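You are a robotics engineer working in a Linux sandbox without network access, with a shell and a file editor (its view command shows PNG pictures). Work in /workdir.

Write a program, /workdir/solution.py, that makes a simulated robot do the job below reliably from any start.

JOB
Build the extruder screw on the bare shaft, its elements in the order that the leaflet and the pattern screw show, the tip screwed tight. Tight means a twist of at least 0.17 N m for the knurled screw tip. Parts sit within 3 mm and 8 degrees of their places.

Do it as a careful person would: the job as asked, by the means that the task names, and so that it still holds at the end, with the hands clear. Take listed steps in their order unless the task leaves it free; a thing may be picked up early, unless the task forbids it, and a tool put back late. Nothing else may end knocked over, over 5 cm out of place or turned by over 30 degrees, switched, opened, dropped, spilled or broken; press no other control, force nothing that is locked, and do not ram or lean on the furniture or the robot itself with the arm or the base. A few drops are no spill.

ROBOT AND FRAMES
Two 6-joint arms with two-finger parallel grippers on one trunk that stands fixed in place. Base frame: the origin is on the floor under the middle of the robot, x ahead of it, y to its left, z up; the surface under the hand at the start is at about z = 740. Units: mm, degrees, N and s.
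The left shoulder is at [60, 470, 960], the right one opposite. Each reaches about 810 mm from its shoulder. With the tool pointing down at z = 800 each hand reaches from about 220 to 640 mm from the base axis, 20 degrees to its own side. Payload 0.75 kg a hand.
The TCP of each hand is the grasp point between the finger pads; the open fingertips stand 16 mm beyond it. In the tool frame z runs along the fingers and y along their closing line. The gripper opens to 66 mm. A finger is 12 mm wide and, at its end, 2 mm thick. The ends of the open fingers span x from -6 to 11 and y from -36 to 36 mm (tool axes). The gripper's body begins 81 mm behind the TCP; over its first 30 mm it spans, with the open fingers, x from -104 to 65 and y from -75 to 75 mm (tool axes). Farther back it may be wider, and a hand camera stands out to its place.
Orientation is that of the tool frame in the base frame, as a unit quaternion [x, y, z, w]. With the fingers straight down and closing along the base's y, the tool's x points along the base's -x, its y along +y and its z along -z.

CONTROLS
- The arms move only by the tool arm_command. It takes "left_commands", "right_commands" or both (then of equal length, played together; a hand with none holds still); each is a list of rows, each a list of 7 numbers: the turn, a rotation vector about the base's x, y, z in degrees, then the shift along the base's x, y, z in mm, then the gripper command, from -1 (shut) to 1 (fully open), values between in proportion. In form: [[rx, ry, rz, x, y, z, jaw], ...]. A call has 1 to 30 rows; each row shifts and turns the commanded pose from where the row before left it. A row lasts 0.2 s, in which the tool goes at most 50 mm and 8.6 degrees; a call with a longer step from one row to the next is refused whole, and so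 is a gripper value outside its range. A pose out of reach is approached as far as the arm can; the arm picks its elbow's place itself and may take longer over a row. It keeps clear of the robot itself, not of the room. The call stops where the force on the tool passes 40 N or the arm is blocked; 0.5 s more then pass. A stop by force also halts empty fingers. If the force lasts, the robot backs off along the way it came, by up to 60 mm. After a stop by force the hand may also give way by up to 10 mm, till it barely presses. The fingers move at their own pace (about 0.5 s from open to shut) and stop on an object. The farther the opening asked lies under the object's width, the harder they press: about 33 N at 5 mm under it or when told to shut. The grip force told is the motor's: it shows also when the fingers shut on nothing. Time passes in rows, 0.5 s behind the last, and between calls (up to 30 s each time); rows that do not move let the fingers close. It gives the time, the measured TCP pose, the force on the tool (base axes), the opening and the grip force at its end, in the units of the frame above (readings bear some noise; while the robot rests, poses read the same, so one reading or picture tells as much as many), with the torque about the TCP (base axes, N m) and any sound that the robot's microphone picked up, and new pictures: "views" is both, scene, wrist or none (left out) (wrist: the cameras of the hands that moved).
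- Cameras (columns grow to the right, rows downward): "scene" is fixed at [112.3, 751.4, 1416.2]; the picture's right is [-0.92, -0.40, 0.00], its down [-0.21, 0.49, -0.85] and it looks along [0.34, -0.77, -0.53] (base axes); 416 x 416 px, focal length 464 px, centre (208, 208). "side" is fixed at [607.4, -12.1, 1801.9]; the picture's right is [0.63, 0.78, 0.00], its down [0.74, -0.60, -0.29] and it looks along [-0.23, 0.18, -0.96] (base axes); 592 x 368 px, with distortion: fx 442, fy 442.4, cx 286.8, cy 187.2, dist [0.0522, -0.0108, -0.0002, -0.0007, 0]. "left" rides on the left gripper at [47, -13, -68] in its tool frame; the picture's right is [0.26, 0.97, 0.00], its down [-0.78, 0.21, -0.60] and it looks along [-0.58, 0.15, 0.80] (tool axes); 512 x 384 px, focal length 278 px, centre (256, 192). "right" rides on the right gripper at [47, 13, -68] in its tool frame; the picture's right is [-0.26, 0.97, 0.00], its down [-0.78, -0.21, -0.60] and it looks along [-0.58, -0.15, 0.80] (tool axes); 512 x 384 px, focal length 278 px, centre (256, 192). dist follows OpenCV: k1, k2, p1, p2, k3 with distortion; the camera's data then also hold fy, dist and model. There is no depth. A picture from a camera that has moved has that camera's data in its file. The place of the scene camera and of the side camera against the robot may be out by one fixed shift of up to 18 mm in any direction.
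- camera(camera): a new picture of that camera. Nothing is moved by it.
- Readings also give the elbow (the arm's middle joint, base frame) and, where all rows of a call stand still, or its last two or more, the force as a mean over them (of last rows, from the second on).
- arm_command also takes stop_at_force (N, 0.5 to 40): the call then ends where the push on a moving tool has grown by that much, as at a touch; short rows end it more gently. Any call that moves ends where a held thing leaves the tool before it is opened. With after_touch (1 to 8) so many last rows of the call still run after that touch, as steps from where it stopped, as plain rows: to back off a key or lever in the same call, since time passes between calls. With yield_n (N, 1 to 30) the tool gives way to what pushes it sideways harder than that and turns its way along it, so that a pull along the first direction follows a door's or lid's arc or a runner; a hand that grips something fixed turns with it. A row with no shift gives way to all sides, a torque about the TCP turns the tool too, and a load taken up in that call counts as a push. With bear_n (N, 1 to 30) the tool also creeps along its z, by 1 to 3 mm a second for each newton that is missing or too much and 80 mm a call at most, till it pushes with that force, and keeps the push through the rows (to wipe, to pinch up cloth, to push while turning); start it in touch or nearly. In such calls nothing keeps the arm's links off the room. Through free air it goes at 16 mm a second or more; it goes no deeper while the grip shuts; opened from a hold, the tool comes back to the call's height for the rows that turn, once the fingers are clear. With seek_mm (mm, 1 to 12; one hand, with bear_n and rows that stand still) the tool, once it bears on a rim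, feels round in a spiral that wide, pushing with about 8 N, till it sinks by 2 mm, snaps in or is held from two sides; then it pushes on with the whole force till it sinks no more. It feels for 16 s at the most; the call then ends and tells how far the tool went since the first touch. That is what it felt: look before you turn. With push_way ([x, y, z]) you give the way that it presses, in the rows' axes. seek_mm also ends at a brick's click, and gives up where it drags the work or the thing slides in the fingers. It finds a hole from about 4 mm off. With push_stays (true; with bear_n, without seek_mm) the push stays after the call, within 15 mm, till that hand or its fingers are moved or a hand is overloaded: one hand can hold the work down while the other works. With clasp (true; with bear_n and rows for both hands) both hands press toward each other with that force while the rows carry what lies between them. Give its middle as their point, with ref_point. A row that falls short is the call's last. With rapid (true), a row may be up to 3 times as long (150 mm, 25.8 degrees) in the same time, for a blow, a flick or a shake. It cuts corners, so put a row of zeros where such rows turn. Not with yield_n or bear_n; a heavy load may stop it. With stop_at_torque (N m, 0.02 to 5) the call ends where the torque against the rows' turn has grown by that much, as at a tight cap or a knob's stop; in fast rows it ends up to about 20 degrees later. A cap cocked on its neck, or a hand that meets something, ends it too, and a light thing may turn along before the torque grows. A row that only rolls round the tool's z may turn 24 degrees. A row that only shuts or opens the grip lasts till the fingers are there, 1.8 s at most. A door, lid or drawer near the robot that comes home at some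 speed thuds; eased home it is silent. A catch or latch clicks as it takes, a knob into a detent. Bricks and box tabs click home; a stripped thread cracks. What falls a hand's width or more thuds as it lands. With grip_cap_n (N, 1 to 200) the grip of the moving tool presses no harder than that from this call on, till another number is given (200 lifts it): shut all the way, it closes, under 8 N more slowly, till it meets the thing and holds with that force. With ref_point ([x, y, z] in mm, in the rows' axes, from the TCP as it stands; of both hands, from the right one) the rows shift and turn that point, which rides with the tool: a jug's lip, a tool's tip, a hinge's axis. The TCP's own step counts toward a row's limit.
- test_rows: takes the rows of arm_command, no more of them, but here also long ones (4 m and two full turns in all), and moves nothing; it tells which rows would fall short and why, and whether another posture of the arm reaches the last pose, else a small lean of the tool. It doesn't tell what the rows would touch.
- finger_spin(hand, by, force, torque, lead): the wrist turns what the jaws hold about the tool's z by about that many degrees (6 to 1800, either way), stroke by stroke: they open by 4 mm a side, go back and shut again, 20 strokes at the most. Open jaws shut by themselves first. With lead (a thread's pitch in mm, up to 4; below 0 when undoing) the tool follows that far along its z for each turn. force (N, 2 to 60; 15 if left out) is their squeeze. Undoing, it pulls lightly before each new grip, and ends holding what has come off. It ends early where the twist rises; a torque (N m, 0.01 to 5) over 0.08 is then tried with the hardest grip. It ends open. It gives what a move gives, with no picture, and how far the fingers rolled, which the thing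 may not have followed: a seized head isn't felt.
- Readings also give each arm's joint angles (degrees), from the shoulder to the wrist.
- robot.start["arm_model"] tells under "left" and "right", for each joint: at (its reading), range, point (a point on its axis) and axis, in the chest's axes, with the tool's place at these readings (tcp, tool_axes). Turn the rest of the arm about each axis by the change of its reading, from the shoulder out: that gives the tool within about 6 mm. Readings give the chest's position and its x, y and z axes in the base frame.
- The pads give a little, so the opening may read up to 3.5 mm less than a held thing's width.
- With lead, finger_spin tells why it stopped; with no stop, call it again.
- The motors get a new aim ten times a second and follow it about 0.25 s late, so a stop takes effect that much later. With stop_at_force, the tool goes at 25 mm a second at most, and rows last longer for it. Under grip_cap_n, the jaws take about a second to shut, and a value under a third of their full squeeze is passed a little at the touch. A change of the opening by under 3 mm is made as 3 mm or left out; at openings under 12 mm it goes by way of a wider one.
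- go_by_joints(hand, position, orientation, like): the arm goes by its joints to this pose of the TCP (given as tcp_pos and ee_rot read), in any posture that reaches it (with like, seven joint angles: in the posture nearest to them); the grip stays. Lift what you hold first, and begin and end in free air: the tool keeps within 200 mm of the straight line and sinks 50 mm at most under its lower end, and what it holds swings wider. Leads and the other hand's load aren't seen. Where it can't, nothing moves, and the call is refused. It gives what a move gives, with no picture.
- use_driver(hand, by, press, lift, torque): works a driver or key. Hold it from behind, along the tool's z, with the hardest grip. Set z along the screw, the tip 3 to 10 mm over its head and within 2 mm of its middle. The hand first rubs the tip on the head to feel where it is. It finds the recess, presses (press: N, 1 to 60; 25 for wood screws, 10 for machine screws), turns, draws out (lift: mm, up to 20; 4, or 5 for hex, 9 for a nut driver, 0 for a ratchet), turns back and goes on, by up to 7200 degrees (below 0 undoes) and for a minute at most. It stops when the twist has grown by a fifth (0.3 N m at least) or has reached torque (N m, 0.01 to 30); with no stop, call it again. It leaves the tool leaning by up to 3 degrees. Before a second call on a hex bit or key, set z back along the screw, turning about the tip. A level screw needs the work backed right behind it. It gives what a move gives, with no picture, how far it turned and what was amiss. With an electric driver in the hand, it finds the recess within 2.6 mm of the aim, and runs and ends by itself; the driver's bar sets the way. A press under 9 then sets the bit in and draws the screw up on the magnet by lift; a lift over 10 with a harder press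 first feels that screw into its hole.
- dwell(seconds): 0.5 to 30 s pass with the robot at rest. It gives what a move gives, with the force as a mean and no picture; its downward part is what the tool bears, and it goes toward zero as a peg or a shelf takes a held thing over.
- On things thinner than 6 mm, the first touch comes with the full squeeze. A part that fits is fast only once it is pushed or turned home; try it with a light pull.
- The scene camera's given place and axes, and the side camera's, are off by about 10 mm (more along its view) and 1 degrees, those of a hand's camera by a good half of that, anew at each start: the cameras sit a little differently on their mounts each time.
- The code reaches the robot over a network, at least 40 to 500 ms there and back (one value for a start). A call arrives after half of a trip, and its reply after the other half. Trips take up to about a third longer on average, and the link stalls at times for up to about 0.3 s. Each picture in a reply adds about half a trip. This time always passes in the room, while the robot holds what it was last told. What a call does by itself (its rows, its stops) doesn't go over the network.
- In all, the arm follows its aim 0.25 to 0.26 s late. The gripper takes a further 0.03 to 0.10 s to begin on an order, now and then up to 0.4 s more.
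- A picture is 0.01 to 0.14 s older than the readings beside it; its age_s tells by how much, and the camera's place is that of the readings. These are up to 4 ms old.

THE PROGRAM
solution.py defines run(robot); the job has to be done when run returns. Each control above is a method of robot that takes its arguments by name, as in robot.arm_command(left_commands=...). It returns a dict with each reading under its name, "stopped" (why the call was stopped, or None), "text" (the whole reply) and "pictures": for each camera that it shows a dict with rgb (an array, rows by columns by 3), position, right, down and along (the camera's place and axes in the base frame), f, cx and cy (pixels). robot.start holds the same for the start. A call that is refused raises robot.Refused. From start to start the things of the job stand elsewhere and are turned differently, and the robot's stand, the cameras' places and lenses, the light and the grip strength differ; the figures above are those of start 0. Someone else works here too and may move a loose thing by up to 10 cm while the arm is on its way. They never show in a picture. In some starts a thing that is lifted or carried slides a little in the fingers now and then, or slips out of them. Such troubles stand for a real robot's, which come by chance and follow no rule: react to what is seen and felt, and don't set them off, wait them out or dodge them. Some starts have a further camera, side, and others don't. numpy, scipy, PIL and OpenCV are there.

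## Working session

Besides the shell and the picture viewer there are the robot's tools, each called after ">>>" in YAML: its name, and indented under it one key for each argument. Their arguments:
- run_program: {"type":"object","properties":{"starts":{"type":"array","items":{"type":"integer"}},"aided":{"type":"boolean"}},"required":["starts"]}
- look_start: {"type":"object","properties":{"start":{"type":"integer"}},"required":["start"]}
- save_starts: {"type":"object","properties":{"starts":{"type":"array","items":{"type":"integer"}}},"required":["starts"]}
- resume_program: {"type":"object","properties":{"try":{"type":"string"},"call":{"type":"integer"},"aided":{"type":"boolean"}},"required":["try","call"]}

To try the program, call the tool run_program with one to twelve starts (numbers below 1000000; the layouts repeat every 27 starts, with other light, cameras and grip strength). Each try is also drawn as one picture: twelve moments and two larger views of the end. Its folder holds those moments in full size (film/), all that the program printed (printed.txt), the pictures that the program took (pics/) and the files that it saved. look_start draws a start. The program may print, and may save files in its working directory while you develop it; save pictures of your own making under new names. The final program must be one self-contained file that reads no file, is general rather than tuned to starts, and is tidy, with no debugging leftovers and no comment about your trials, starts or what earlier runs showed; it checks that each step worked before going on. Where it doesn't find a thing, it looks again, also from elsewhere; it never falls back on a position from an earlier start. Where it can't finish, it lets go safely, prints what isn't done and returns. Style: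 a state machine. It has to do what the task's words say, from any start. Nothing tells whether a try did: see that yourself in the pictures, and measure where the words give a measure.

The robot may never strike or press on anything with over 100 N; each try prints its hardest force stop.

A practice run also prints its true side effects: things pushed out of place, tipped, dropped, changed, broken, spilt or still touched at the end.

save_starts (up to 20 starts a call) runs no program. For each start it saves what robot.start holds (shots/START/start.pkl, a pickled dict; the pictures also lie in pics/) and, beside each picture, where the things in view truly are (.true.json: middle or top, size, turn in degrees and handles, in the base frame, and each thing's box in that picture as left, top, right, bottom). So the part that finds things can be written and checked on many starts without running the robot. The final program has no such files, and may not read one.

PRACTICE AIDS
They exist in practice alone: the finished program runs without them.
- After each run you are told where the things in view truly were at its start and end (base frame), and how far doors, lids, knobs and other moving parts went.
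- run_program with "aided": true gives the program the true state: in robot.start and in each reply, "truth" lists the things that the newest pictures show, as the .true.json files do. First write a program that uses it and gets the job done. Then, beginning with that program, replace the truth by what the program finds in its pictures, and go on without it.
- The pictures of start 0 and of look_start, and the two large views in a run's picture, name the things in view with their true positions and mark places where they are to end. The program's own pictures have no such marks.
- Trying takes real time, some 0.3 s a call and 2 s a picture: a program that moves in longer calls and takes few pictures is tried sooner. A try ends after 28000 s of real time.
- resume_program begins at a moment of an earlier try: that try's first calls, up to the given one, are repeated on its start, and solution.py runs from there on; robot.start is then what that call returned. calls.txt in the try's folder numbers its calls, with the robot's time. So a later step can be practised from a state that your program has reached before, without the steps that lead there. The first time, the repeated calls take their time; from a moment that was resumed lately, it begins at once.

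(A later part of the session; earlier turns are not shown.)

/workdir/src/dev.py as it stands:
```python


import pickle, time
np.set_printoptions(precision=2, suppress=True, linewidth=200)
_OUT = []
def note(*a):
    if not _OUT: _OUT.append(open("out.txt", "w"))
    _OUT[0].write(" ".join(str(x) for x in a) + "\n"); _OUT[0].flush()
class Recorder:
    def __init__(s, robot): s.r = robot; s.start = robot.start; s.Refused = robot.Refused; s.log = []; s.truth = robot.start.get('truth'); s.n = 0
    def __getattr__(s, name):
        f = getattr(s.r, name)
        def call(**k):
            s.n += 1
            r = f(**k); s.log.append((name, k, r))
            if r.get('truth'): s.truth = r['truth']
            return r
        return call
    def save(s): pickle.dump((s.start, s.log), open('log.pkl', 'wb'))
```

```bash
cd /workdir && cat src/k_bench.py
```

```text
# ---------------------------------------------------------------- what is known of the bench

class Bench:
    """The two arms and everything they have found; takes the pictures and keeps that knowledge up to date."""

    def __init__(self, robot):
        self.robot = robot
        self.arms = [Arm(robot, "left"), Arm(robot, "right")]
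        self.atlas = Atlas(self.arms)
        self.plates, self.shaft, self.pattern, self.leaflet = [], None, None, None
        self.parts, self.spots, self.stack = [], [], []
        self.surveys, self.maps = [], []
        self.plain = np.zeros(BENCH_GRID.shape[:2])
        self.busy = None

    @property
    def stack_top(self):
        return COLLAR_TOP + sum(HEIGHTS[kind] for kind in self.stack)

    @property
    def stud(self):
        return np.r_[self.shaft.place[:2], STUD_TOP]

    def room(self, without=None):
        """What the arms have to keep clear of; until the fixtures are known, that is all below their height."""
        if self.leaflet is None:
            return Room(blocks=[(np.array([UP, [-1, 0, 0]]), np.array([TABLE + 278, -230]))])
        balls = [(*part.place[:2], TABLE + 12, 17) for part in self.parts if part is not without]
        balls += [(*place[:2], TABLE + 12, 17) for place in self.spots]
        for plate in (self.shaft, self.pattern):
            balls += [(*(plate.place + plate.axes @ [x, y, -12]), 20) for x in (-24, 0, 24) for y in (-28, 0, 28)]
        balls += column(self.pattern.place, TABLE + 20, TABLE + 244, 15)
        if without is not self.shaft:
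            balls += column(self.shaft.place, TABLE + 20, self.stack_top - 6, 15)
            balls += column(self.shaft.place, min(self.stack_top, STUD_TOP - 4), STUD_TOP - 4, 8)
        normals = np.array([SHEET_FACE, UP, [0, 1, 0], [0, -1, 0]]) @ self.leaflet.axes.T
        return Room(balls, [(normals, normals @ self.leaflet.place + [10, 268, 220, 220])], self.shaft.place)

    def park(self, arm):
        """Put an arm up over its own side, out of the other's way."""
        goal = np.array([12.0 * arm.side, -24, 104, 0, 95, 0])
        if np.abs(arm.q - goal).max() > 9:
            arm.travel(self.room(), goal)

    def travel(self, arm, goal):
        if self.busy is not arm:
            self.park(self.arms[arm is self.arms[0]])
            self.busy = arm
        arm.travel(self.room(), goal)

    def picture(self, arm):
        arm.send([np.zeros(6)])
        view = View(self.robot.camera(camera=arm.name)["pictures"][arm.name], arm).locate()
        hide_fingers(view)
        return view

    def viewpoints(self, arm, target, distances, leans=(-40, -25, -10, 5, 20)):
        """Postures that have the target in the clear part of the picture, and their lines of sight."""
        azimuth, lean, distance = (a.ravel() for a in np.meshgrid(np.arange(0, 360, 15), leans, distances))
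        tool = hand_attitude(azimuth, lean)
        sight = tool @ unit(np.array([-0.28, 0.1 * arm.side, 0.96]))
        q = arm.linkage.joints(tool, target - distance[:, None] * sight - tool @ arm.lens[1])
        good = arm.linkage.slack(q) > 4
        room = self.room()
        good[good] = arm.leeway(room, q[good], 66) > 24
        others = room.balls[np.hypot(*(room.balls[:, :2] - target[:2]).T) > 48]
        offsets = others[:, :3] - target
        along = np.clip(-sight @ offsets.T, 0, distance[:, None])
        good &= (norm(offsets + along[..., None] * sight[:, None]) > others[:, 3] + 16).all(1)
        return q[good], sight[good]

    def look_at(self, target, distances, slant=30.0, arms=None, unlike=(), leans=(-40, -25, -10, 5, 20)):
        """Picture a place from a handy posture, at about this slant and from another side than before."""
        options = []
        for arm in arms or self.arms:
            q, sight = self.viewpoints(arm, target, distances, leans)
            cost = np.abs((q - arm.q) / Arm.SPEED).max(1) + np.abs(np.arccos(-sight[:, 2]) / RAD - slant)
            cost += 12 * (arm is not self.busy) + norm(arm.camera(q)[1] - target) / 4
            for earlier in unlike:
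                cost += 60 * np.exp(-(norm(sight - earlier) / 0.35) ** 2)
            options += [(c, arm, posture) for c, posture in zip(cost, q)]
        if not options:
            raise NoView("no arm can get a view of that place")
        _, arm, posture = min(options, key=lambda option: option[0])
        self.travel(arm, posture)
        return self.picture(arm)

    def mask(self, view):
        """Where a view could show the bench itself."""
        mask = view.open.copy()
        for plate in self.plates:
            hide_hull(mask, view, post_points(plate.place, TABLE + 10, TABLE + 256, 17))
            hide_hull(mask, view, np.vstack([PLATE_CORNERS, PLATE_CORNERS - 9 * UP]) * 1.12 @ plate.axes.T + plate.place)
        rim = np.vstack([np.linspace(a, b, 8) for a, b, _ in frame_edges(SHEET_CORNERS * [1, 1.06, 1.03] - [12, 0, 0])])
        hide_hull(mask, view, rim @ self.leaflet.axes.T + self.leaflet.place)
        return mask

    def sight_fixtures(self, view):
        """Fit the plates and the shaft where they are expected, and say whether the shaft was seen."""
        for plate in self.plates:
            if norm(plate.place - view.eye) < 620 and view.shows(plate.place + PLATE_CORNERS).sum() >= 2:
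                fit = Fit(view, PLATE, plate.axes, plate.place).search(6).refine([1, 1, 2, 3, 3, 4])
                if fit.score > 0.45 and fit.seen > 0.55:
                    self.atlas.add(view, plate, fit)
        if "tip" not in self.stack and norm(self.stud - view.eye) < 420 and view.shows(self.stud):
            fit = Fit(view, bare_shaft(self.stack_top), self.shaft.axes, self.stud).search(4, level=False)
            fit.refine([0.6, 0.6, 0.5, 2, 2, 2])
            if fit.score > 0.3 and fit.seen > 0.3:
                self.atlas.add(view, self.shaft, fit, STUD_TOP - self.shaft.place[2])
                return True
        return False

    def study_plates(self):
        """Calibrate from scratch on the plates in all survey pictures."""
        for arm in self.arms:
            own = [view for view in self.surveys if view.arm is arm]
            if own:
                arm.mount = find_mount(own)[0]
        self.atlas.views, plates = [], []
        for view in self.surveys:
            hide_fingers(view.locate())
            for centre in blue_patches(view):
                fit = fit_plate(view, centre)
                if fit.score > 0.52 and fit.seen > 0.7:
                    near = [plate for plate in plates if norm(plate.place - fit.place) < 120]
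                    if not near:
                        plates.append(Thing("plate", rz(heading(fit.axes[:, 0])), np.r_[fit.place[:2], TABLE + 10]))
                    self.atlas.add(view, (near or plates[::-1])[0], fit)
            view.maps = None
        self.atlas.solve(3, tolerance=30)
        self.atlas.solve(2)
        self.plates = sorted(plates, key=lambda plate: -self.atlas.sightings(plate))[:2]
        for view in self.surveys:
            view.locate()

    def calibrate(self, arm, count):
        """Picture the plates from postures as unlike each other as may be."""
        places = [plate.place for plate in self.plates]
        for index in range(count):
            targets = places[:1] if index % 2 == 0 else [places[-1], np.mean(places, axis=0)]
            q = np.vstack([self.viewpoints(arm, target, (350, 400, 460, 530))[0] for target in targets])
            used = np.array([arm.read] + [view.read for view in self.surveys if view.arm is arm])
            if len(q):
                self.travel(arm, q[norm((q[:, None] - used) / [12, 15, 20, 20, 20, 70]).min(1).argmax()])
                self.surveys.append(self.picture(arm))

    def tell_plates_apart(self):
        """The pattern screw shows brass and copper above its plate; the bare shaft doesn't."""
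        warmth = []
        for plate in self.plates:
            points = plate.place + np.arange(40, 220, 3.0)[:, None] * UP
            shares = []
            for view in self.surveys:
                colour = view.sample(view.rgb, view.project(points[view.shows(points)])) / bench_white(view)
                shares += list(colour[:, 0] > 1.6 * colour[:, 2] + 0.04)
            warmth.append(np.mean(shares or [0]))
        self.shaft, self.pattern = (self.plates[i] for i in np.argsort(warmth))
        return max(warmth) > 0.06 and min(warmth) < 0.5 * max(warmth)

    def find_leaflet(self, views):
        yaw = heading(self.shaft.axes[:, 0])
        fits = [fit_leaflet(view, centre, yaw) for view in views for centre in blue_patches(view)
                if min(norm(centre - plate.place) for plate in self.plates) > 50]
        fits = [fit for fit in fits if fit.score > 0.45 and fit.seen > 0.25]
        if fits:
            best = max(fits, key=lambda fit: fit.score + 0.3 * fit.seen)
            self.leaflet = Thing("leaflet", rz(heading(best.axes[:, 0])), np.r_[best.place[:2], TABLE])
        return bool(fits)

    def find_station(self):
        """Find the two fixtures and the leaflet from above their height, and calibrate both arms on the way."""
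        for x, y in ((430, 40), (560, -120), (400, -150), (560, 220), (330, 250), (330, -400), (560, -400)):
            for arm in self.arms if x == 430 else sorted(self.arms, key=lambda a: (-a.side * y))[:1]:
                self.surveys.append(self.look_at(np.array([x, y, TABLE]), (370, 420, 480, 560), 15, [arm]))
            if len(self.surveys) >= 4:
                self.study_plates()
                if len(self.plates) == 2:
                    break
        if not self.plates:
            raise Trouble("the fixtures are nowhere to be seen")
        for count in (6, 3, 3):
            for arm in sorted(self.arms, key=lambda a: a is not self.busy):
                if sum(who is arm for who, _, _ in self.atlas.views) < 7 or len(self.plates) < 2:
                    self.calibrate(arm, count)
            self.study_plates()
        if len(self.plates) < 2 or not self.tell_plates_apart():
            raise Trouble("the bare shaft and the pattern screw can't be made out")
        self.atlas.views = []
        for view in self.surveys:
            self.sight_fixtures(view)
            view.maps = None
        self.atlas.solve()
        found = self.find_leaflet([view.locate() for view in self.surveys])
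        for aside in (0, 150, -150, 300, -300):
            if not found:
                target = self.shaft.place + self.shaft.axes @ [240, aside, 30]
                self.surveys.append(self.look_at(target, (400, 480, 560, 640), 40, leans=(5, 20, 30)))
                found = self.find_leaflet(self.surveys[-1:])
        if not found:
            raise Trouble("the leaflet is nowhere to be seen")
        for view in self.surveys:
            self.chart(view)
        self.surveys = []

    def chart(self, view):
        valid, plain, spot = bench_maps(view, self.mask(view))
        self.maps.append((valid, spot))
        self.plain += valid * np.where(plain, 1, -1)

    def unknown_spots(self, least):
        """Places where the maps show a small thing that is no known part."""
        known = [part.place for part in self.parts]
        return [place for place, promise in find_spots(self.maps)
                if promise > least and norm(place - self.shaft.place) < SEARCH_RADIUS
                and all(norm(place - other) > 24 for other in known)]

    def cover(self, centre, radius, times, wanted):
        """Picture the bench round a place until it is all seen so many times, or enough new spots are."""
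        cells = BENCH_GRID[::12, ::12]
        missing = (norm(cells - centre) < radius) * times - sum(valid[::12, ::12] for valid, _ in self.maps)
        missing = np.maximum(missing, 0) * (cells[..., 0] > SLAB_FRONT + 15)
        missing[((cells - self.leaflet.place) @ self.leaflet.axes)[..., 0] > -15] = 0
        for plate in self.plates:
            missing[norm(cells - plate.place) < 65] = 0
        for _ in range(14):
            if missing.sum() < 6 or (self.maps and len(self.unknown_spots(0.36)) >= wanted):
                break
            crowd = cv2.GaussianBlur(missing.astype(np.float32), (0, 0), 3.5) * (missing > 0)
            target = cells[np.unravel_index(crowd.argmax(), crowd.shape)]
            missing[norm(cells - target) < 50] -= 1
            try:
                view = self.look_at(target, (340, 420, 500), 12)
            except NoView:
                missing[norm(cells - target) < 90] = 0
                continue
            self.sight_fixtures(view)
            self.chart(view)
            missing = np.maximum(missing - self.maps[-1][0][::12, ::12], 0)

    def inspect(self, place):
        """Look closely at a place, from a second side if in doubt, and enter the part that is there."""
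        sights, looks = [], []
        for _ in range(3):
            view = self.look_at(place, (150, 190, 240), 35, unlike=sights)
            sights.append(unit(place - view.eye))
            self.sight_fixtures(view)
            looks.append(identify(view, place))
            means = {case: np.mean([look[case][0] for look in looks if case in look]) for case in looks[-1]}
            second, best = sorted(means, key=means.get)[-2:]
            fit = looks[-1][best][1]
            note("inspect", place, best, round(means[best], 2), second, round(means[second], 2), fit.place)
            if means[best] < 0.28:
                return
            if means[best] > 0.45 - 0.04 * len(sights) and means[best] - means[second] > 0.1 - 0.03 * len(sights):
                break
        else:
            return
        axes = rz(yaw_of(fit.axes))
        if lies(fit.axes):
            axes = axes @ ry(90) @ rz(heading((axes @ ry(90)).T @ fit.axes[:, 0]))
        part = Thing(best[0], axes, resting_place(best[0], axes, fit.place))
        self.parts = [other for other in self.parts if norm(other.place - part.place) > 20] + [part]
        if best == ("mixer", False):
            fit = self.find_bore(part, fit)
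        self.atlas.add(fit.view, part, fit)
        self.atlas.solve(1)

    def find_bore(self, mixer, fit):
        """Look into the mixer's bore from above until it is plain which way it is long."""
        scores, sights = bore_scores(fit.view, fit.axes, fit.place), []
        for _ in range(3):
            view = self.look_at(mixer.place, (120, 150, 190), 5, unlike=sights, leans=(-35, -25, -15, 0))
            sights.append(unit(mixer.place - view.eye))
            again = fit_part(view, "mixer", [mixer.axes], mixer.place, 8)
            if again.score > 0.35:
                fit = again
                scores += bore_scores(view, fit.axes, fit.place)
            note("bore", scores)
            if np.diff(np.sort(scores))[-1] > 0.15:
                break
        mixer.axes = mixer.axes @ rz(45 * scores.argmax())
        return Fit(fit.view, fit.shape, fit.axes @ rz(45 * scores.argmax()), fit.place).refine([0.5, 0.5, 2, 1, 1, 1])

    def sight_part(self, view, part):
        """Fit a part where it is expected, and say whether it is still there."""
        fit = fit_part(view, part.kind, [part.axes], part.place, 5)
        note("sight", part.kind, round(fit.score, 2), round(fit.seen, 2), fit.place - part.place, turn_of(fit.axes @ part.axes.T))
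        if fit.score < 0.33 or norm((fit.place - part.place)[:2]) > 6:
            return False
        self.atlas.add(view, part, fit)
        self.atlas.solve(1)
        return True

    def free_places(self, part):
        """Plain places of the bench for setting a part down: near it, and where both arms reach well."""
        cells = BENCH_GRID[::5, ::5][disc_mean(self.plain > 0, 28)[::5, ::5] > 0.97]
        room = self.room(part)
        apart = norm(cells[:, None, :2] - room.balls[:, :2]) - room.balls[:, 3]
        cells = cells[(apart.min(1) > 38) & (room.to_blocks(cells) > 60)]
        places = [part.place]
        from_shoulders = np.max([norm(cells - arm.linkage.shoulder) for arm in self.arms], axis=0)
        for cost, count in ((norm(cells - part.place), 5), (from_shoulders, 15)):
            for cell in cells[np.argsort(cost)]:
                if len(places) < count and norm(cell - places).min() > 40:
                    places.append(cell)
        return places
```

```bash
cd /workdir && cat src/m_plan.py src/n_hand.py src/z_job.py
```

```text
# ---------------------------------------------------------------- choosing arm and grasp

LEANS = [-45, -35, -25, -15, 0, 15, 25, 35, 45, 55]
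AZIMUTHS = np.arange(0, 360, 10)
PAD = np.array([1.0, 0, 9])
OPEN_GAP = 44
LET_GO_LEVEL = SHAFT_TOP - 26
SCREWING_LEVEL = SHAFT_TOP + 12.5
# Grasps of a lying part with the palm over its nose: lean and azimuth from the nose, then the lean that stands it up.
RIGHTING = ((-35, 0, 55), (45, 180, -45))


def way_in(tool):
    """The hand comes to a grasp halfway between straight down and along its fingers."""
    return unit(tool[..., 2] - UP)


def pad_rise(tool):
    """How high the pads' middle has to be over a level for the fingertips to stay 3 mm above it."""
    return 3 + 7 * np.abs(tool[..., 2, 2:]) + 6.5 * np.abs(tool[..., 2, :1])


def over(tool, xy, level):
    """The TCP that has the pads round an upright axis and the fingertips just above a level."""
    return np.r_[xy[:2], level] + pad_rise(tool) * UP - tool @ PAD


def beside_stud(tool, stud):
    """The TCP from which the camera sees the stud next to a held part."""
    along, across = tool @ [-0.53, 0, 0.85], tool @ [0.85, 0, 0.53]
    deeper = np.maximum(24 + 30 * across[..., 2:], 0) / np.maximum(-along[..., 2:], 0.1)
    return stud - 30 * across - deeper * along - tool @ PAD


def strain(arm, room, tools, stages):
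    """How awkward each attitude is at some places of the TCP; infinite where it can't be held."""
    q = np.array([arm.linkage.joints(tools, tcp) for tcp in stages])
    slack = arm.linkage.slack(q).min(0)
    good = slack > 2
    leeway = np.min([arm.leeway(room, stage[good], OPEN_GAP, working=True) for stage in q], axis=0)
    cost = np.full(slack.shape, np.inf)
    cost[good] = np.where(leeway > 3, 8 / slack[good] + 8 / np.maximum(leeway, 3), np.inf)
    return cost + 3 * (1 + tools[..., 2, 2])


def attitudes(yaw):
    return hand_attitude(yaw + AZIMUTHS[None], np.array(LEANS)[:, None])


def least(costs):
    return costs.min(), np.unravel_index(costs.argmin(), costs.shape)


class Move:
    """One arm takes a part and brings it, with the hand in a given attitude, to the shaft or to a place."""

    def __init__(self, cost, arm, part, grasp, attitude, place=None):
        self.cost, self.arm, self.part, self.attitude, self.place = cost, arm, part, attitude, place
        self.lean, self.azimuth = LEANS[grasp[0]], AZIMUTHS[grasp[1]]

    def grasp(self, axes, place):
        """The tool's pose for the part in this pose."""
        tool = hand_attitude(yaw_of(axes) + self.azimuth, self.lean)
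        height = HEIGHTS[self.part.kind]
        if not lies(axes):
            return tool, over(tool, place, place[2] - height / 2)
        palm_side = 1 if self.part.kind == "tip" else np.clip(-1.8 * tool[:, 2] @ axes[:, 2], -1, 1)
        return tool, place + palm_side * (12.5 - height / 2) * axes[:, 2] - tool @ PAD


class Planner:
    """Rates grasps, as tables by lean and by azimuth from the part's yaw, and picks the easiest next move."""

    RELAY = 5.0

    def __init__(self, bench):
        self.bench = bench
        self.bore_yaw = heading(bench.shaft.axes[:, 1])
        self.at_shaft = {arm: self.shaft_strain(arm) for arm in bench.arms}

    def shaft_strain(self, arm):
        tools, stud = attitudes(self.bore_yaw), self.bench.stud
        stages = [beside_stud(tools, stud) + 10 * UP, over(tools, stud, STUD_TOP + 10), over(tools, stud, LET_GO_LEVEL)]
        return strain(arm, self.bench.room(self.bench.shaft), tools, stages)

    def bench_strain(self, arm, part, place, yaw):
        tools = attitudes(yaw)
        tcp = over(tools, place, TABLE)
        return strain(arm, self.bench.room(part), tools, [tcp, tcp - 55 * way_in(tools), tcp + 40 * UP])

    def grasp_strain(self, arm, part):
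        costs = self.bench_strain(arm, part, part.place, yaw_of(part.axes))
        if lies(part.axes):
            costs[:, AZIMUTHS % 180 != 0] = np.inf
        return costs + 0.5 * (arm is not self.bench.busy)

    @staticmethod
    def righting_grasps(kind):
        return [((LEANS.index(lean), (azimuth + flip) % 360 // 10), upright) for lean, azimuth, upright in RIGHTING
                for flip in ((0,) if kind == "tip" else (0, 180))]

    def threading(self, arm, kind, lying):
        """For each grasp, the least strain at the shaft and the hand's attitude for it."""
        costs, tools = self.at_shaft[arm], attitudes(self.bore_yaw)
        rows, columns = np.indices(costs.shape)
        if kind == "tip":
            columns = costs.argmin(1)[rows]
        else:
            columns = np.where(costs <= np.roll(costs, 18, 1), columns, (columns + 18) % 36)
        costs, tools = costs[rows, columns], tools[rows, columns]
        if not lying:
            return costs, tools
        laid, laid_tools = np.full(costs.shape, np.inf), tools.copy()
        for grasp, upright in self.righting_grasps(kind) if kind == "tip" else ():
            laid[grasp], laid_tools[grasp] = costs[LEANS.index(upright), 0], tools[LEANS.index(upright), 0]
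        return laid, laid_tools

    def onward(self, tables, kind, lying):
        """For each yaw of a part at a place with these tables, the least strain from there on."""
        best = np.full(36, np.inf)
        for arm, table in tables.items():
            costs = self.threading(arm, kind, lying)[0]
            for grasp, _ in self.righting_grasps(kind) if lying else ():
                costs[grasp] = min(costs[grasp], 2 * self.RELAY)
            best = np.minimum(best, [(np.roll(table, -yaw, 1) + costs).min() for yaw in range(36)])
        return best

    def relays(self, part, grasps):
        """Moves that set a part down elsewhere, turned, or stood up."""
        lying, tools = lies(part.axes), attitudes(0)
        for place in self.bench.free_places(part):
            tables = {arm: self.bench_strain(arm, part, place, 0) for arm in self.bench.arms}
            onward = self.onward(tables, part.kind, lying) + self.RELAY
            standing = self.onward(tables, part.kind, False).clip(0, 2 * self.RELAY).mean() + self.RELAY
            for arm, table in tables.items():
                cost, (yaw, *grasp) = least(np.array([grasps[arm] + np.roll(table, -yaw, 1) + onward[yaw]
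                                                      for yaw in range(36)]))
                yield Move(cost, arm, part, grasp, tools[grasp[0], (grasp[1] + yaw) % 36], place)
                for grasp, upright in self.righting_grasps(part.kind) if lying else ():
                    row = LEANS.index(upright - 10 * np.sign(upright))
                    cost = grasps[arm][grasp] + table[row].min() + standing
                    yield Move(cost, arm, part, grasp, tools[row, table[row].argmin()], place)

    def next_move(self, parts):
        """The easiest move that gets one of these parts on the shaft, or nearer to that."""
        moves, grasps = [], {}
        for part in parts:
            grasps[part] = {arm: self.grasp_strain(arm, part) for arm in self.bench.arms}
            for arm, table in grasps[part].items():
                costs, tools = self.threading(arm, part.kind, lies(part.axes))
                cost, grasp = least(table + costs)
                moves.append(Move(cost, arm, part, grasp, tools[grasp]))
        if min(move.cost for move in moves) > 2 * self.RELAY:
            moves += [move for part in parts for move in self.relays(part, grasps[part])]
        move = min(moves, key=lambda move: move.cost)
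        if move.cost == np.inf:
            raise Trouble(f"no way to bring the {move.part.kind} to the shaft")
        return move

    def strokes(self):
        """The arm, the lean and the range of azimuths for the longest easy stroke round the tip."""
        options, stud = [], self.bench.stud
        tools, room = attitudes(0), self.bench.room(self.bench.shaft)
        tcp = np.r_[stud[:2], SCREWING_LEVEL] - tools @ PAD
        for arm in self.bench.arms:
            costs = strain(arm, room, tools, [tcp, tcp - 40 * way_in(tools)])
            for lean in (35, 45, 55):
                for steps in range(3, 10):
                    worst = np.max([np.roll(costs[LEANS.index(lean)], step) for step in range(steps + 1)], axis=0)
                    options.append((worst.min() - 0.5 * steps + abs(lean - 45) / 10, arm, lean,
                                    AZIMUTHS[worst.argmin()], 10 * steps))
        cost, *stroke = min(options, key=lambda option: option[0])
        if cost == np.inf:
            raise Trouble("no arm can turn the tip")
        return stroke


# ---------------------------------------------------------------- a part in the fingers

class Grip:
    """A part that an arm holds, with its pose in the tool frame."""

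    def __init__(self, arm, kind, axes, place):
        self.arm, self.kind = arm, kind
        self.keep(axes, place)

    def keep(self, axes, place):
        """Take a pose in the base frame, less what the flat pads don't allow."""
        tool, tcp = self.arm.pose
        axes, place = tool.T @ axes, (place - tcp) @ tool
        self.axes = straightened(axes, axes[:, 2] * [1, 0, 1])
        self.place = self.arm.load = place * [1, 0, 1]

    @property
    def pose(self):
        tool, tcp = self.arm.pose
        return tool @ self.axes, tcp + tool @ self.place

    @property
    def foot(self):
        """The middle of the part's underside."""
        axes, place = self.pose
        return place - HEIGHTS[self.kind] / 2 * axes[:, 2]

    @property
    def holds(self):
        return self.arm.jaw < 0 and 19 < self.arm.gap < 28

    def tool_for(self, axes, foot):
        """The tool's pose that gives the part this attitude and underside."""
        tool = axes @ self.axes.T
        return tool, foot + HEIGHTS[self.kind] / 2 * axes[:, 2] - tool @ self.place

    def depth(self, tool):
        """How far the part reaches below the TCP when the tool has this attitude."""
        rise = abs((tool @ self.axes)[2, 2])
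        return HEIGHTS[self.kind] / 2 * rise + 12.3 * np.sqrt(max(1 - rise ** 2, 0)) - (tool @ self.place)[2]

    def measure(self, view):
        """Find the part between the fingers, also where it has slid to, and hide it from other fits."""
        (axes, place), closing, shape = self.pose, self.arm.pose[0][:, 1], SHAPES[self.kind]
        frame = np.array([np.cross(closing, axes[:, 2]), closing, axes[:, 2]]).T
        spread = [0.5, 1.5, 4, 1.0, 0.4, 1.0]
        fit = Fit(view, shape, axes, place).refine(spread, frame=frame)
        slid = sorted((Fit(view, shape, turn(frame @ [0, tilt, spin]) @ axes, place).search(7, level=False)
                       for tilt in range(-24, 25, 8) for spin in ((0,) if self.kind == "tip" else (-12, 0, 12))),
                      key=lambda other: -other.score)
        for other in slid[:5]:
            other.place -= closing * ((other.place - place) @ closing)
            other.refine([0.5, 4, 5, 3, 0.4, 3], (4, 3, 2.5, 2, 1.5, 1.5), frame)
        best = max(slid[:5], key=lambda other: other.score)
        note("grip", self.kind, round(fit.score, 2), round(best.score, 2), round(fit.seen, 2), (fit.place - place) @ frame, turn_of(fit.axes @ axes.T) @ frame, (best.place - place) @ frame, turn_of(best.axes @ axes.T) @ frame)
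        if best.score > fit.score + 0.06:
            fit = best
        if fit.score > 0.25:
            self.keep(fit.axes, fit.place)
        axes, place = self.pose
        half = HEIGHTS[self.kind] / 2 + 0.5
        hide_hull(view.open, view, post_points((0, 0), -half, half, 14) @ axes.T + place)
        view.maps = None
        return fit.score > 0.25


# ---------------------------------------------------------------- the job

class Job:
    """The state machine: each state is a method that does one step, checks it and returns the next state."""

    def __init__(self, robot):
        self.robot = robot
        self.bench = Bench(robot)
        self.order = ORDER + ("tip",)
        self.planner = self.move = self.grip = None
        self.searches = self.troubles = 0

    def run(self):
        state = self.survey
        while state is not None:
            note("STATE", state.__name__, self.robot.n, round(time.process_time()))
            try:
                state = state()
            except (Trouble, self.robot.Refused) as trouble:
                note("TROUBLE", trouble)
                return

    @property
    def wanted(self):
        return self.order[len(self.bench.stack)]

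    def missing(self):
        kinds = list(self.order[len(self.bench.stack):])
        for part in self.bench.parts:
            if part.kind in kinds:
                kinds.remove(part.kind)
        return kinds

    def survey(self):
        bench = self.bench
        for arm in bench.arms:
            arm.synchronise()
        bench.find_station()
        note("station", bench.shaft.place, yaw_of(bench.shaft.axes), bench.pattern.place, bench.leaflet.place, yaw_of(bench.leaflet.axes))
        bench.cover(bench.shaft.place, SEARCH_RADIUS, 2, len(self.order))
        bench.spots = bench.unknown_spots(0.3)
        return self.gather

    def gather(self):
        """Inspect the spots on the bench until all parts that are still needed are known."""
        bench = self.bench
        while bench.spots and self.missing():
            here = (bench.busy or bench.arms[0]).tcp
            bench.spots.sort(key=lambda place: -norm(place - here))
            bench.inspect(bench.spots[-1])
            bench.spots.pop()
        return self.search if self.missing() else self.plan

    def search(self):
        """Picture the bench afresh for parts that are missing."""
        bench = self.bench
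        self.searches += 1
        if self.searches > 4:
            raise Trouble("can't find: " + ", ".join(self.missing()))
        bench.maps = []
        bench.cover(bench.shaft.place, SEARCH_RADIUS, 2, len(self.missing()))
        bench.spots = bench.unknown_spots(0.2)
        return self.gather

    def plan(self):
        self.searches = 0
        self.planner = Planner(self.bench)
        self.move = move = self.planner.next_move([part for part in self.bench.parts if part.kind == self.wanted])
        note("move", move.arm.name, move.part.kind, move.part.place, move.lean, move.azimuth, round(move.cost, 1), move.place)
        return self.pick

    def pick(self):
        """Close in on the part by two pictures, grip it, lift it and measure it in the fingers."""
        bench, arm, part = self.bench, self.move.arm, self.move.part
        arm.set_jaws(OPEN_GAP)
        tool, tcp = self.move.grasp(part.axes, part.place)
        hover = tcp - 55 * way_in(tool)
        bench.travel(arm, arm.linkage.joints(tool, hover))
        for count, short in ((1, 55), (2, 16)):
            arm.settle(tool, tcp - short * way_in(tool), 2.5, 2)
            if not bench.sight_part(bench.picture(arm), part):
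                arm.glide(tool, hover)
                bench.parts.remove(part)
                bench.spots = [part.place]
                return self.gather
            axes, place = bench.atlas.seen_lately(part, count)
            tool, tcp = self.move.grasp(axes, place)
        arm.settle(tool, tcp, 1.0, 3, step=6)
        note("at grasp", arm.tcp - tcp, place - part.place)
        arm.set_jaws(0)
        bench.parts.remove(part)
        self.grip = Grip(arm, part.kind, axes, place)
        arm.glide(tool, tcp + 40 * UP, step=8, learn=False)
        if not self.grip.holds:
            raise Trouble(f"the {part.kind} is not in the fingers")
        self.grip.measure(bench.picture(arm))
        return self.thread if self.move.place is None else self.set_down

    def set_down(self):
        bench, grip, arm = self.bench, self.grip, self.grip.arm
        tool, place = self.move.attitude, self.move.place

        def resting():
            return np.r_[(place - tool @ grip.place)[:2], TABLE - 0.5 + grip.depth(tool)]

        bench.travel(arm, arm.linkage.joints(tool, resting() + 40 * UP))
        grip.measure(bench.picture(arm))
        if not grip.holds:
            raise Trouble(f"the {grip.kind} has left the fingers")
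        arm.settle(tool, resting() + 6 * UP, 1.5, 2, step=10)
        arm.glide(tool, resting(), step=2, learn=False)
        self.let_go(55)
        bench.spots = [np.r_[place[:2], TABLE + 10]]
        return self.gather

    def let_go(self, back):
        arm = self.grip.arm
        arm.set_jaws(OPEN_GAP)
        arm.load = self.grip = None
        tool, tcp = arm.pose
        arm.glide(tool, tcp - back * way_in(tool), step=12)

    def upright(self, shaft_axes):
        """The held part's attitude for going on the shaft, near to the planned one."""
        axes = straightened(self.move.attitude @ self.grip.axes, UP)
        if self.grip.kind == "tip":
            return axes
        return rz(wrap(heading(shaft_axes[:, 1]) - yaw_of(axes), 180)) @ axes

    def sight_stud(self):
        """Picture the held part and the stud together, from two places."""
        bench, grip, arm = self.bench, self.grip, self.grip.arm
        tool = grip.tool_for(self.upright(bench.shaft.axes), bench.stud)[0]
        tcp = beside_stud(tool, bench.stud)
        bench.travel(arm, arm.linkage.joints(tool, tcp + 10 * UP))
        for aside in (-12, 12):
            arm.settle(tool, tcp + aside * tool[:, 1], 3, 2)
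            view = bench.picture(arm)
            if not grip.holds:
                raise Trouble(f"the {grip.kind} has left the fingers")
            grip.measure(view)
            seen = bench.sight_fixtures(view)
            note("stud", seen)
        bench.atlas.solve(1)
        axes, place = bench.atlas.seen_lately(bench.shaft, 2)
        note("shaft", bench.shaft.place, place - bench.shaft.place)
        return self.upright(axes), place + (STUD_TOP - bench.shaft.place[2]) * UP

    def lower(self, axes, foot):
        """Lower the held part's underside to a point and say whether it got there."""
        self.grip.arm.glide(*self.grip.tool_for(axes, foot), step=3, learn=False)
        note("lower", foot, self.grip.foot - foot, self.grip.arm.reply[self.grip.arm.name + "_wrist_force"])
        return self.grip.foot[2] - foot[2]

    def over_stud(self, axes, stud):
        """Get the bore over the stud: where it lands on the stud's top, lift it and try beside."""
        grip, arm = self.grip, self.grip.arm
        sight = heading(grip.foot - arm.camera(arm.q)[1])
        for far, way in ((0, 0), (2.5, 0), (2.5, 180), (2.5, 90), (2.5, 270), (4, 45), (4, 225), (4, 135), (4, 315)):
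            aim = stud + rz(sight + way) @ [far, 0, 0]
            arm.settle(*grip.tool_for(axes, aim + 5 * UP), 0.7, 4, step=10)
            note("hover", grip.foot - aim)
            if self.lower(axes, aim - 7 * UP) < 4.5:
                return aim
            arm.glide(*grip.tool_for(axes, aim + 5 * UP), step=6, learn=False)
        raise Trouble(f"the {grip.kind} doesn't go over the stud")

    def onto_flats(self, axes, aim):
        """Slide the element down the shaft; where it is held up, ease it and turn it a little."""
        end = max(LET_GO_LEVEL, self.bench.stack_top + 1)
        spins = [7, -7, 14, -14, 0]
        spin, level = 0, aim[2] - 7
        while level > end:
            level = max(level - 5, end)
            if self.lower(rz(spin) @ axes, np.r_[aim[:2], level]) > 3.5:
                if not spins:
                    raise Trouble(f"the {self.grip.kind} doesn't go on the shaft's flats")
                aim, spin = self.grip.foot, spins.pop(0)
                level = aim[2] + 2
                self.lower(rz(spin) @ axes, np.r_[aim[:2], level])

    def thread(self):
        axes, stud = self.sight_stud()
        aim = self.over_stud(axes, stud)
        if self.grip.kind != "tip":
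            self.onto_flats(axes, aim)
        self.let_go(max(STUD_TOP + 12 - self.grip.foot[2], 40))
        return self.check

    def check(self):
        """See that the part has come to rest on the stack."""
        bench, kind, sights = self.bench, self.wanted, []
        place = np.r_[bench.stud[:2], bench.stack_top + HEIGHTS[kind] / 2 + 5.5 * (kind == "tip")]
        for _ in range(3):
            view = bench.look_at(place, (170, 220, 280), 55, unlike=sights, leans=(5, 20, 35, 50))
            sights.append(unit(place - view.eye))
            fit = Fit(view, SHAPES[kind], rz(90) @ bench.shaft.axes, place).search(2, level=False)
            fit.refine([0.5, 0.5, 3, 1, 1, 1])
            note("check", kind, round(fit.score, 2), fit.place - place)
            if fit.score > 0.25:
                bench.stack.append(kind)
                return self.tighten if kind == "tip" else self.plan
        raise Trouble("not on the stack")

    def tighten(self):
        bench = self.bench
        arm, lean, first, span = self.planner.strokes()
        note("strokes", arm.name, lean, first, span)
        arm.set_jaws(OPEN_GAP)
        pad = np.r_[bench.stud[:2], SCREWING_LEVEL]

        def pose(azimuth, back=0):
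            tool = hand_attitude(azimuth, lean)
            return tool, pad - tool @ PAD - back * way_in(tool)

        def arc(start, end):
            return arm.linkage.joints(*pose(np.linspace(start, end, int(abs(end - start) / 6) + 2)[1:]))

        bench.travel(arm, arm.linkage.joints(*pose(first, 40)))
        history = []
        for stroke in range(40):
            arm.settle(*pose(first), 0.8, 3, step=10)
            if stroke % 4 == 0:
                bench.picture(arm)
            arm.set_jaws(0)
            twists, gap = [], arm.gap
            for step in range(span // 10):
                arm.follow(arc(first - 10 * step, first - 10 * step - 10), learn=False)
                twists.append(arm.twist)
                excess = arm.twist - (np.median(history, axis=0)[step] if history else 0.1)
                if excess > 0.25:
                    break
            note("stroke", stroke, gap, arm.gap, np.array(twists), round(excess, 2), arm.tcp - pose(first - 10 * step - 10)[1])
            arm.set_jaws(OPEN_GAP)
            if excess > 0.15:
                break
            history.append(twists)
            arm.follow(arc(first - 10 * step - 10, first))
        tool, tcp = arm.pose
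        arm.glide(tool, tcp - 40 * way_in(tool))
        bench.park(arm)


def run(robot):
    Job(robot).run()
```

View /workdir/runs/024_start0/film.png

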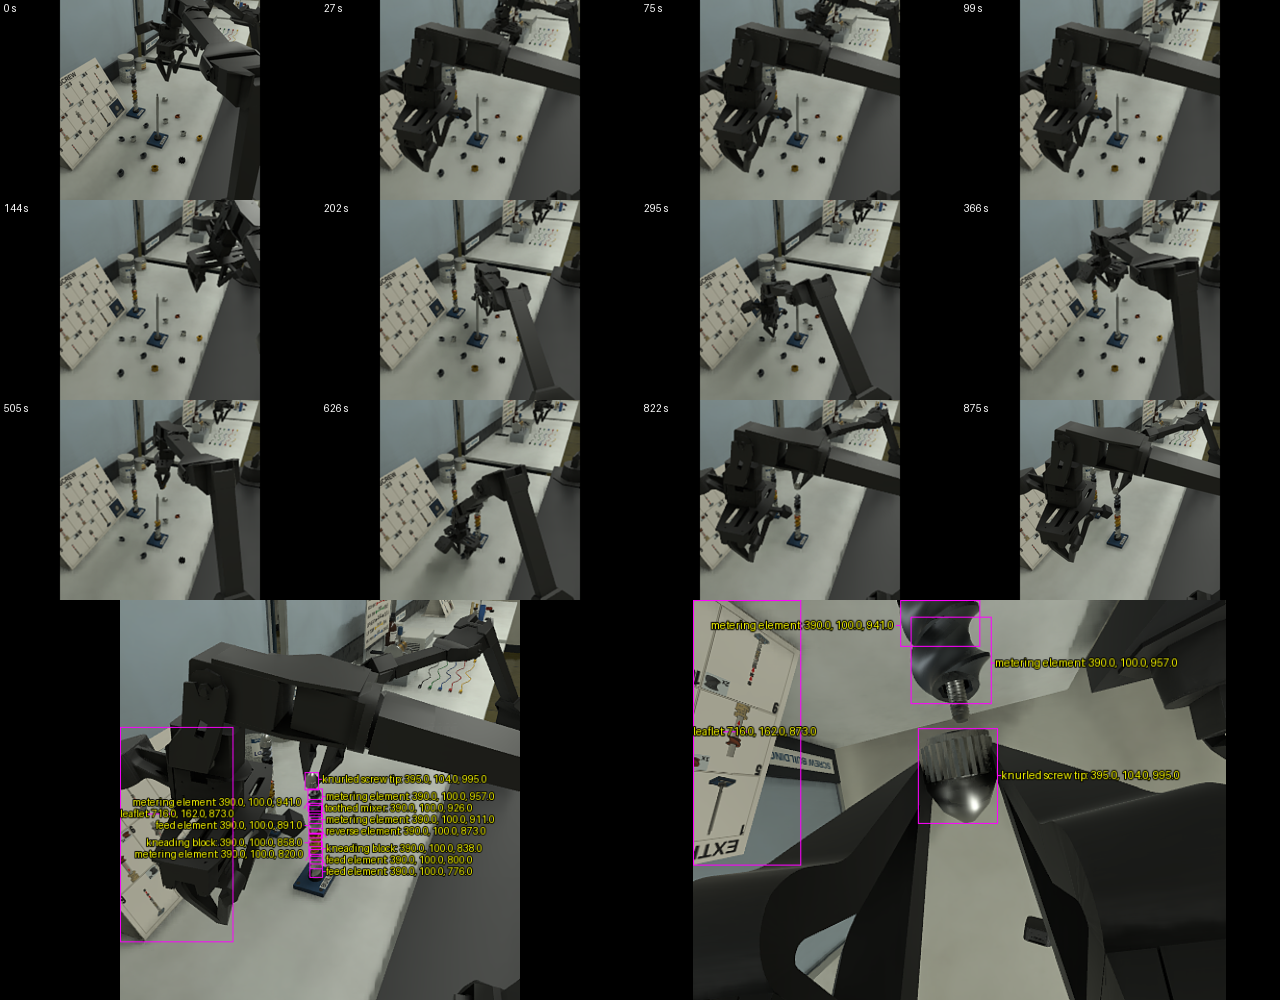

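```bash
cd /workdir && ls runs/024_start0 runs/024_start0/film; ls runs/024_start0/pics | tail -12; head -60 runs/024_start0/out.txt; cat dev.py; cat tmp/job.py
```

```text
runs/024_start0:
calls.txt
film
film.png
log.pkl
out.txt
pics
printed.txt
solution.py

runs/024_start0/film:
00_0s.png
01_27s.png
02_75s.png
03_99s.png
04_144s.png
05_202s.png
06_295s.png
07_366s.png
08_505s.png
09_626s.png
10_822s.png
11_875s.png
581_left.json
581_left.png
588_right.json
588_right.png
591_right.json
591_right.png
598_right.json
598_right.png
603_right.json
603_right.png
607_right.json
607_right.png
STATE survey 0 1
station [389.61 103.06 750.  ] 0.40717735698721025 [572.   -36.51 750.  ] [622.9 165.4 740. ] 2.4231837322939076
STATE gather 60 21
inspect [258. 172. 750.] ('mixer', False) 0.57 ('tip', False) 0.34 [257.53 172.67 747.7 ]
bore [1.3  0.69 0.51 0.67]
inspect [336. 252. 750.] ('kneading', False) 0.58 ('metering', False) 0.35 [336.2  251.8  749.95]
inspect [404. 212. 750.] ('metering', False) 0.56 ('feed', False) 0.32 [403.94 211.16 747.78]
inspect [440. 316. 750.] ('metering', False) 0.57 ('tip', True) 0.3 [442.5  317.57 747.46]
inspect [484. 144. 750.] ('feed', False) 0.59 ('metering', False) 0.38 [484.74 147.62 751.89]
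inspect [538. 164. 750.] ('metering', False) 0.59 ('feed', False) 0.34 [533.1  162.71 747.48]
inspect [476.  42. 750.] ('metering', False) 0.71 ('tip', False) 0.47 [477.48  41.39 747.55]
inspect [406. -18. 750.] ('feed', False) 0.69 ('metering', False) 0.56 [405.69 -19.25 751.92]
inspect [368. -84. 750.] ('reverse', False) 0.77 ('metering', False) 0.37 [368.23 -86.32 745.32]
inspect [302.  30. 750.] ('feed', False) 0.69 ('metering', False) 0.44 [300.95  31.78 751.37]
inspect [228.  30. 750.] ('kneading', False) 0.53 ('metering', False) 0.36 [228.52  29.24 749.22]
inspect [ 480. -194.  750.] ('tip', True) 0.55 ('tip', False) 0.29 [ 473.84 -196.02  753.11]
STATE plan 100 32
move left feed [300.06  31.52 752.  ] 0 330 1.6 None
STATE pick 100 32
sight feed 0.04 1.0 [ 5.96 -0.35  0.17] [0.01 0.   0.43]
STATE gather 109 32
inspect [300.06  31.52 752.  ] ('tip', True) 0.09 ('feed', True) 0.09 [335.71  15.36 752.59]
STATE search 112 34
STATE gather 122 36
inspect [370.  10. 750.] ('feed', False) 0.54 ('metering', True) 0.29 [368.9   11.59 753.27]
STATE plan 125 38
move left feed [485.4  148.08 752.  ] 0 330 1.9 None
STATE pick 125 38
sight feed 0.47 1.0 [-0.19 -1.23  0.32] [-0.2   0.03  0.63]
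sight feed 0.51 1.0 [ 0.25 -0.26 -0.33] [ 0.05 -0.15 -0.79]
at grasp [-0.02 -0.21  0.68] [-0.03 -0.3  -0.02]
grip feed 0.39 0.57 0.85 [ 0.28  0.12 -0.37] [ 0.21 -0.12 -6.5 ] [ 0.33  0.   -0.46] [ -0.04  -0.22 -12.58]
STATE thread 141 38
grip feed 0.6 0.6 0.86 [-0.18 -0.06  0.05] [-0.26  0.49  0.19] [-0.2  -0.06  0.08] [-0.27  0.54  0.19]
stud True
grip feed 0.62 0.62 0.86 [ 0.06 -0.06 -0.06] [-0.31 -0.15  0.15] [ 0.08 -0.06 -0.08] [-0.29 -0.18  0.12]
stud True
shaft [390.79 102.6  750.  ] [-0.02 -0.2   0.62]
hover [-0.28  1.18  3.71]
lower [390.76 102.4  969.62] [ 0.93 -0.51  1.89] [1.9, -1.4, 3.5]
lower [390.76 102.4  964.62] [ 0.51 -0.11  0.59] [10.8, -12.1, 2.1]
lower [390.76 102.4  959.62] [-0.17  0.32  1.07] [9.5, -11.7, 1.4]
lower [390.76 102.4  954.62] [-0.26  0.06  2.25] [9.4, -10.5, 0.8]
lower [390.76 102.4  949.62] [ 0.08 -0.11  2.56] [-0.3, 0.0, 3.7]
lower [390.76 102.4  944.62] [-0.1  -0.02  2.53] [-0.1, -1.0, 3.8]
lower [390.76 102.4  940.  ] [0.06 0.29 2.56] [-0.2, -0.6, 3.6]
STATE check 161 39
check feed 0.52 [-0.14  0.18 -0.92]
STATE plan 164 39
move left feed [368.73  11.03 752.  ] -15 150 1.7 None
STATE pick 164 39
sight feed 0.51 1.0 [ 1.81  2.02 -0.25] [ 0.22 -0.16 -0.45]
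sight feed 0.58 1.0 [ 1.09  1.61 -0.75] [ 0.15 -0.28 -0.4 ]
at grasp [-1.4   0.21 -0.67] [ 0.63  0.82 -0.34]
grip feed 0.32 0.53 0.76 [-0.26  0.    0.55] [-0.19 -0.12 -1.1 ] [-0.66 -0.06  0.38] [ -0.12   1.08 -13.82]
STATE thread 181 40
grip feed 0.65 0.65 0.77 [-0.15 -0.12  0.49] [ 0.06 -0.84  0.  ] [-0.15 -0.13  0.52] [ 0.05 -0.95 -0.01]
stud True
grip feed 0.63 0.63 0.77 [-0.03 -0.14  0.1 ] [ 0.03 -0.03  0.02] [-0.03 -0.14  0.11] [ 0.03 -0.04  0.01]
stud True
import pickle,glob,json,time,sys
def load(*names):
    g={}
    exec(compile(''.join(open(f).read() for f in sorted(glob.glob('/workdir/src/[a-z]_*.py'))),'all','exec'),g)
    return g
open('/workdir/tmp/all.py','w').write(''.join(open(f).read() for f in sorted(glob.glob('/workdir/src/[a-z]_*.py'))))
sys.path.insert(0,'/workdir/tmp')
import builtins; builtins.note=print
from all import *
np.set_printoptions(precision=2,suppress=True,linewidth=200)
LAY=pickle.load(open('/workdir/layouts.pkl','rb'))
def draw(view,items,scale=2,box=None,norm_=True,gamma=1):
    im=view.rgb[...,::-1].astype(np.float32)
    x0,y0,x1,y1=box if box is not None else (0,0,view.width,view.height)
    M=np.array([[scale,0,(0.5-x0)*scale-.5],[0,scale,(0.5-y0)*scale-.5]],np.float32)
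    im=cv2.warpAffine(im,M,(int(round((x1-x0)*scale)),int(round((y1-y0)*scale))),flags=cv2.INTER_CUBIC)
    if norm_:
        lo,hi=np.percentile(im,0.5),np.percentile(im,99.5); im=np.clip((im-lo)/(hi-lo+1e-6),0,1)**gamma*255
    im=np.clip(im,0,255).astype(np.uint8)
    cols=[(0,0,255),(0,255,0),(255,0,255),(255,255,0),(0,255,255),(255,128,0),(255,255,255)]
    for uv,T in items:
        for q,t in zip(np.reshape(uv,(-1,2)),T if np.ndim(T) else [T]*10**5):
            if abs(q).max()<5000: cv2.circle(im,(int(((q[0]-x0+.5)*scale-.5)*8),int(((q[1]-y0+.5)*scale-.5)*8)),8,cols[int(t)%7],-1,cv2.LINE_AA,3)
    return np.ascontiguousarray(im[::-1,::-1])
def label(im,t,y=12):
    cv2.putText(im,str(t),(2,y),0,0.42,(0,0,0),3,cv2.LINE_AA); cv2.putText(im,str(t),(2,y),0,0.42,(255,255,255),1,cv2.LINE_AA); return im
def sheet(ims,cols,out='/workdir/tmp/m.png'):
    h=max(i.shape[0] for i in ims); w=max(i.shape[1] for i in ims); rows=-(-len(ims)//cols)
    S=np.zeros((rows*h,cols*w,3),np.uint8)
    for k,i in enumerate(ims): S[k//cols*h:k//cols*h+i.shape[0],k%cols*w:k%cols*w+i.shape[1]]=i
    cv2.imwrite(out,S)
class Fake:
    def __init__(s,start): s.start=start
def shots(run):
    """(arm, picture, truth) for each wrist picture of a logged run, with the arm's readings as they were"""
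    st,log=pickle.load(open(f'/workdir/runs/{run}/log.pkl','rb')); arms={h:Arm(Fake(st),h) for h in ('left','right')}
    for n,k,r in log:
        if 'left_tcp_pos' in r:
            for a in arms.values(): a.take_readings(r)
        if n=='camera' and k['camera'] in arms: yield arms[k['camera']],r['pictures'][k['camera']],r.get('truth')
def views(run):
    V=[View(p,a) for a,p,t in shots(run)]; arms=[]
    for h in ('left','right'):
        W=[v for v in V if v.arm.name==h]; a=W[0].arm; arms.append(a); O=[v for v in W if v.gap>60][:10]
        a.mount=find_mount(O)[0]
    for v in V: hide_fingers(v.locate())
    return arms,V
def calib(run,verbose=False):
    arms,V=views(run); at=Atlas(arms); plates=[]
    for rep in range(2):
        at.views=[]
        for v in V:
            v.locate()
            for c in blue_patches(v):
                f=fit_plate(v,c)
                if f.score>0.52 and f.seen>0.7:
                    t=[t for t in plates if norm(t.place-f.place)<110]
                    if not t: t=[Thing('plate',rz(heading(f.axes[:,0])),np.r_[f.place[:2],750])]; plates+=t
                    at.add(v,t[0],f)
        at.solve(3,30); at.solve(3)
    for v in V: v.locate()
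    plates.sort(key=lambda t:t.place@t.axes[:,0])
    return arms,V,at,plates
KIND={'feed element':'feed','metering element':'metering','kneading block':'kneading','reverse element':'reverse','toothed mixer':'mixer','knurled screw tip':'tip'}
class Replay:
    def __init__(s,run):
        s.start,s.log=pickle.load(open(f'/workdir/runs/{run}/log.pkl','rb')); s.n=0; s.truth=s.start.get('truth'); s.Refused=type('Refused',(Exception,),{})
    def __getattr__(s,name):
        if name.startswith('__'): raise AttributeError
        def call(**k):
            n,kk,r=s.log[s.n]; s.n+=1
            assert n==name,(n,name,s.n)
            if r.get('truth'): s.truth=r['truth']
            return r
        return call
RUNS=['022_start7','023_start30','023_start37','023_start48','023_start51']
def closeups(run):
    B,S,rec,T0=pickle.load(open(f'/workdir/tmp/cu_{run}.pkl','rb')); V=[]
    for h,read,gap,pic,truth in rec:
        a=B.arms[h=='right']; a.read=read; a.gap=gap; v=View(pic,a).locate(); hide_fingers(v); v.truth=[t for t in truth if t['name'] in KIND]; V.append(v)
    return B,S,V
def true_axes(t):
    if t['tilt']>45: return rz(t['yaw'])@ry(90)
    return rz(t['yaw'])
def aimed(v):
    tool=v.arm.linkage.pose(v.arm.true_of(v.read))[0]; s=tool@unit(np.array([-0.28,0.1*v.arm.side,0.96]))
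    p=v.eye+s*(750-v.eye[2])/s[2]
    return min(v.truth,key=lambda t:norm(np.array(t['centre'])-p))
def crop(v,f,size=200,dots=True,mm=24):
    c=v.project(f.place); r=mm*v.scale(f.place)
    return draw(v,[(f.outline()[1],0)] if dots else [],size/(2*r),(c[0]-r,c[1]-r,c[0]+r,c[1]+r))[:size-1,:size-1].copy()
def supervised(run):
    B,S,V=closeups(run); E=pickle.load(open('/workdir/tmp/superr.pkl','rb'))[run]
    for a,e in zip(B.arms,E): a.correct(e-a.errors)
    B.shaft.place[:2]=E[2]; B.shaft.axes=E[3]
    for v in V: v.locate()
    return B,S,V
STATIONS={0:(390,100),1:(390,190),2:(490,50),3:(390,50),4:(390,-50),5:(440,100),6:(490,0),7:(490,0),8:(390,-50),9:(390,-50),10:(417.7,-133.9,-45),11:(390,0),12:(340,0),13:(440,100),14:(465,-50),15:(440,0),16:(390,0),17:(390,-50),18:(490,50),19:(490,0),20:(390,100),21:(390,50),22:(390,-200),23:(440,170),24:(440,0),25:(490,0),26:(390,-100)}
def fake_bench(L,rng=None):
    st=pickle.load(open(f'/workdir/shots/{L}/start.pkl','rb')); B=Bench(Fake(st)); x,y,yaw=(*STATIONS[L],0)[:3]; R=rz(yaw)
    B.shaft=Thing('plate',R,[x,y,750]); B.pattern=Thing('plate',R,B.shaft.place+R@[180,-140,0]); B.leaflet=Thing('leaflet',R,B.shaft.place+R@[255,130,-10]); B.plates=[B.shaft,B.pattern]
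    B.parts=[Thing(KIND[t['name']],true_axes(t),t['centre']) for t in LAY[L] if t['name'] in KIND]
    B.plain=((BENCH_GRID[...,0]>min(p.place[0] for p in B.parts)-20)&(norm(BENCH_GRID-B.shaft.place)<400)).astype(float)
    return B
def run(robot):
    robot = Recorder(robot)
    try: Job(robot).run()
    finally: robot.save()
```

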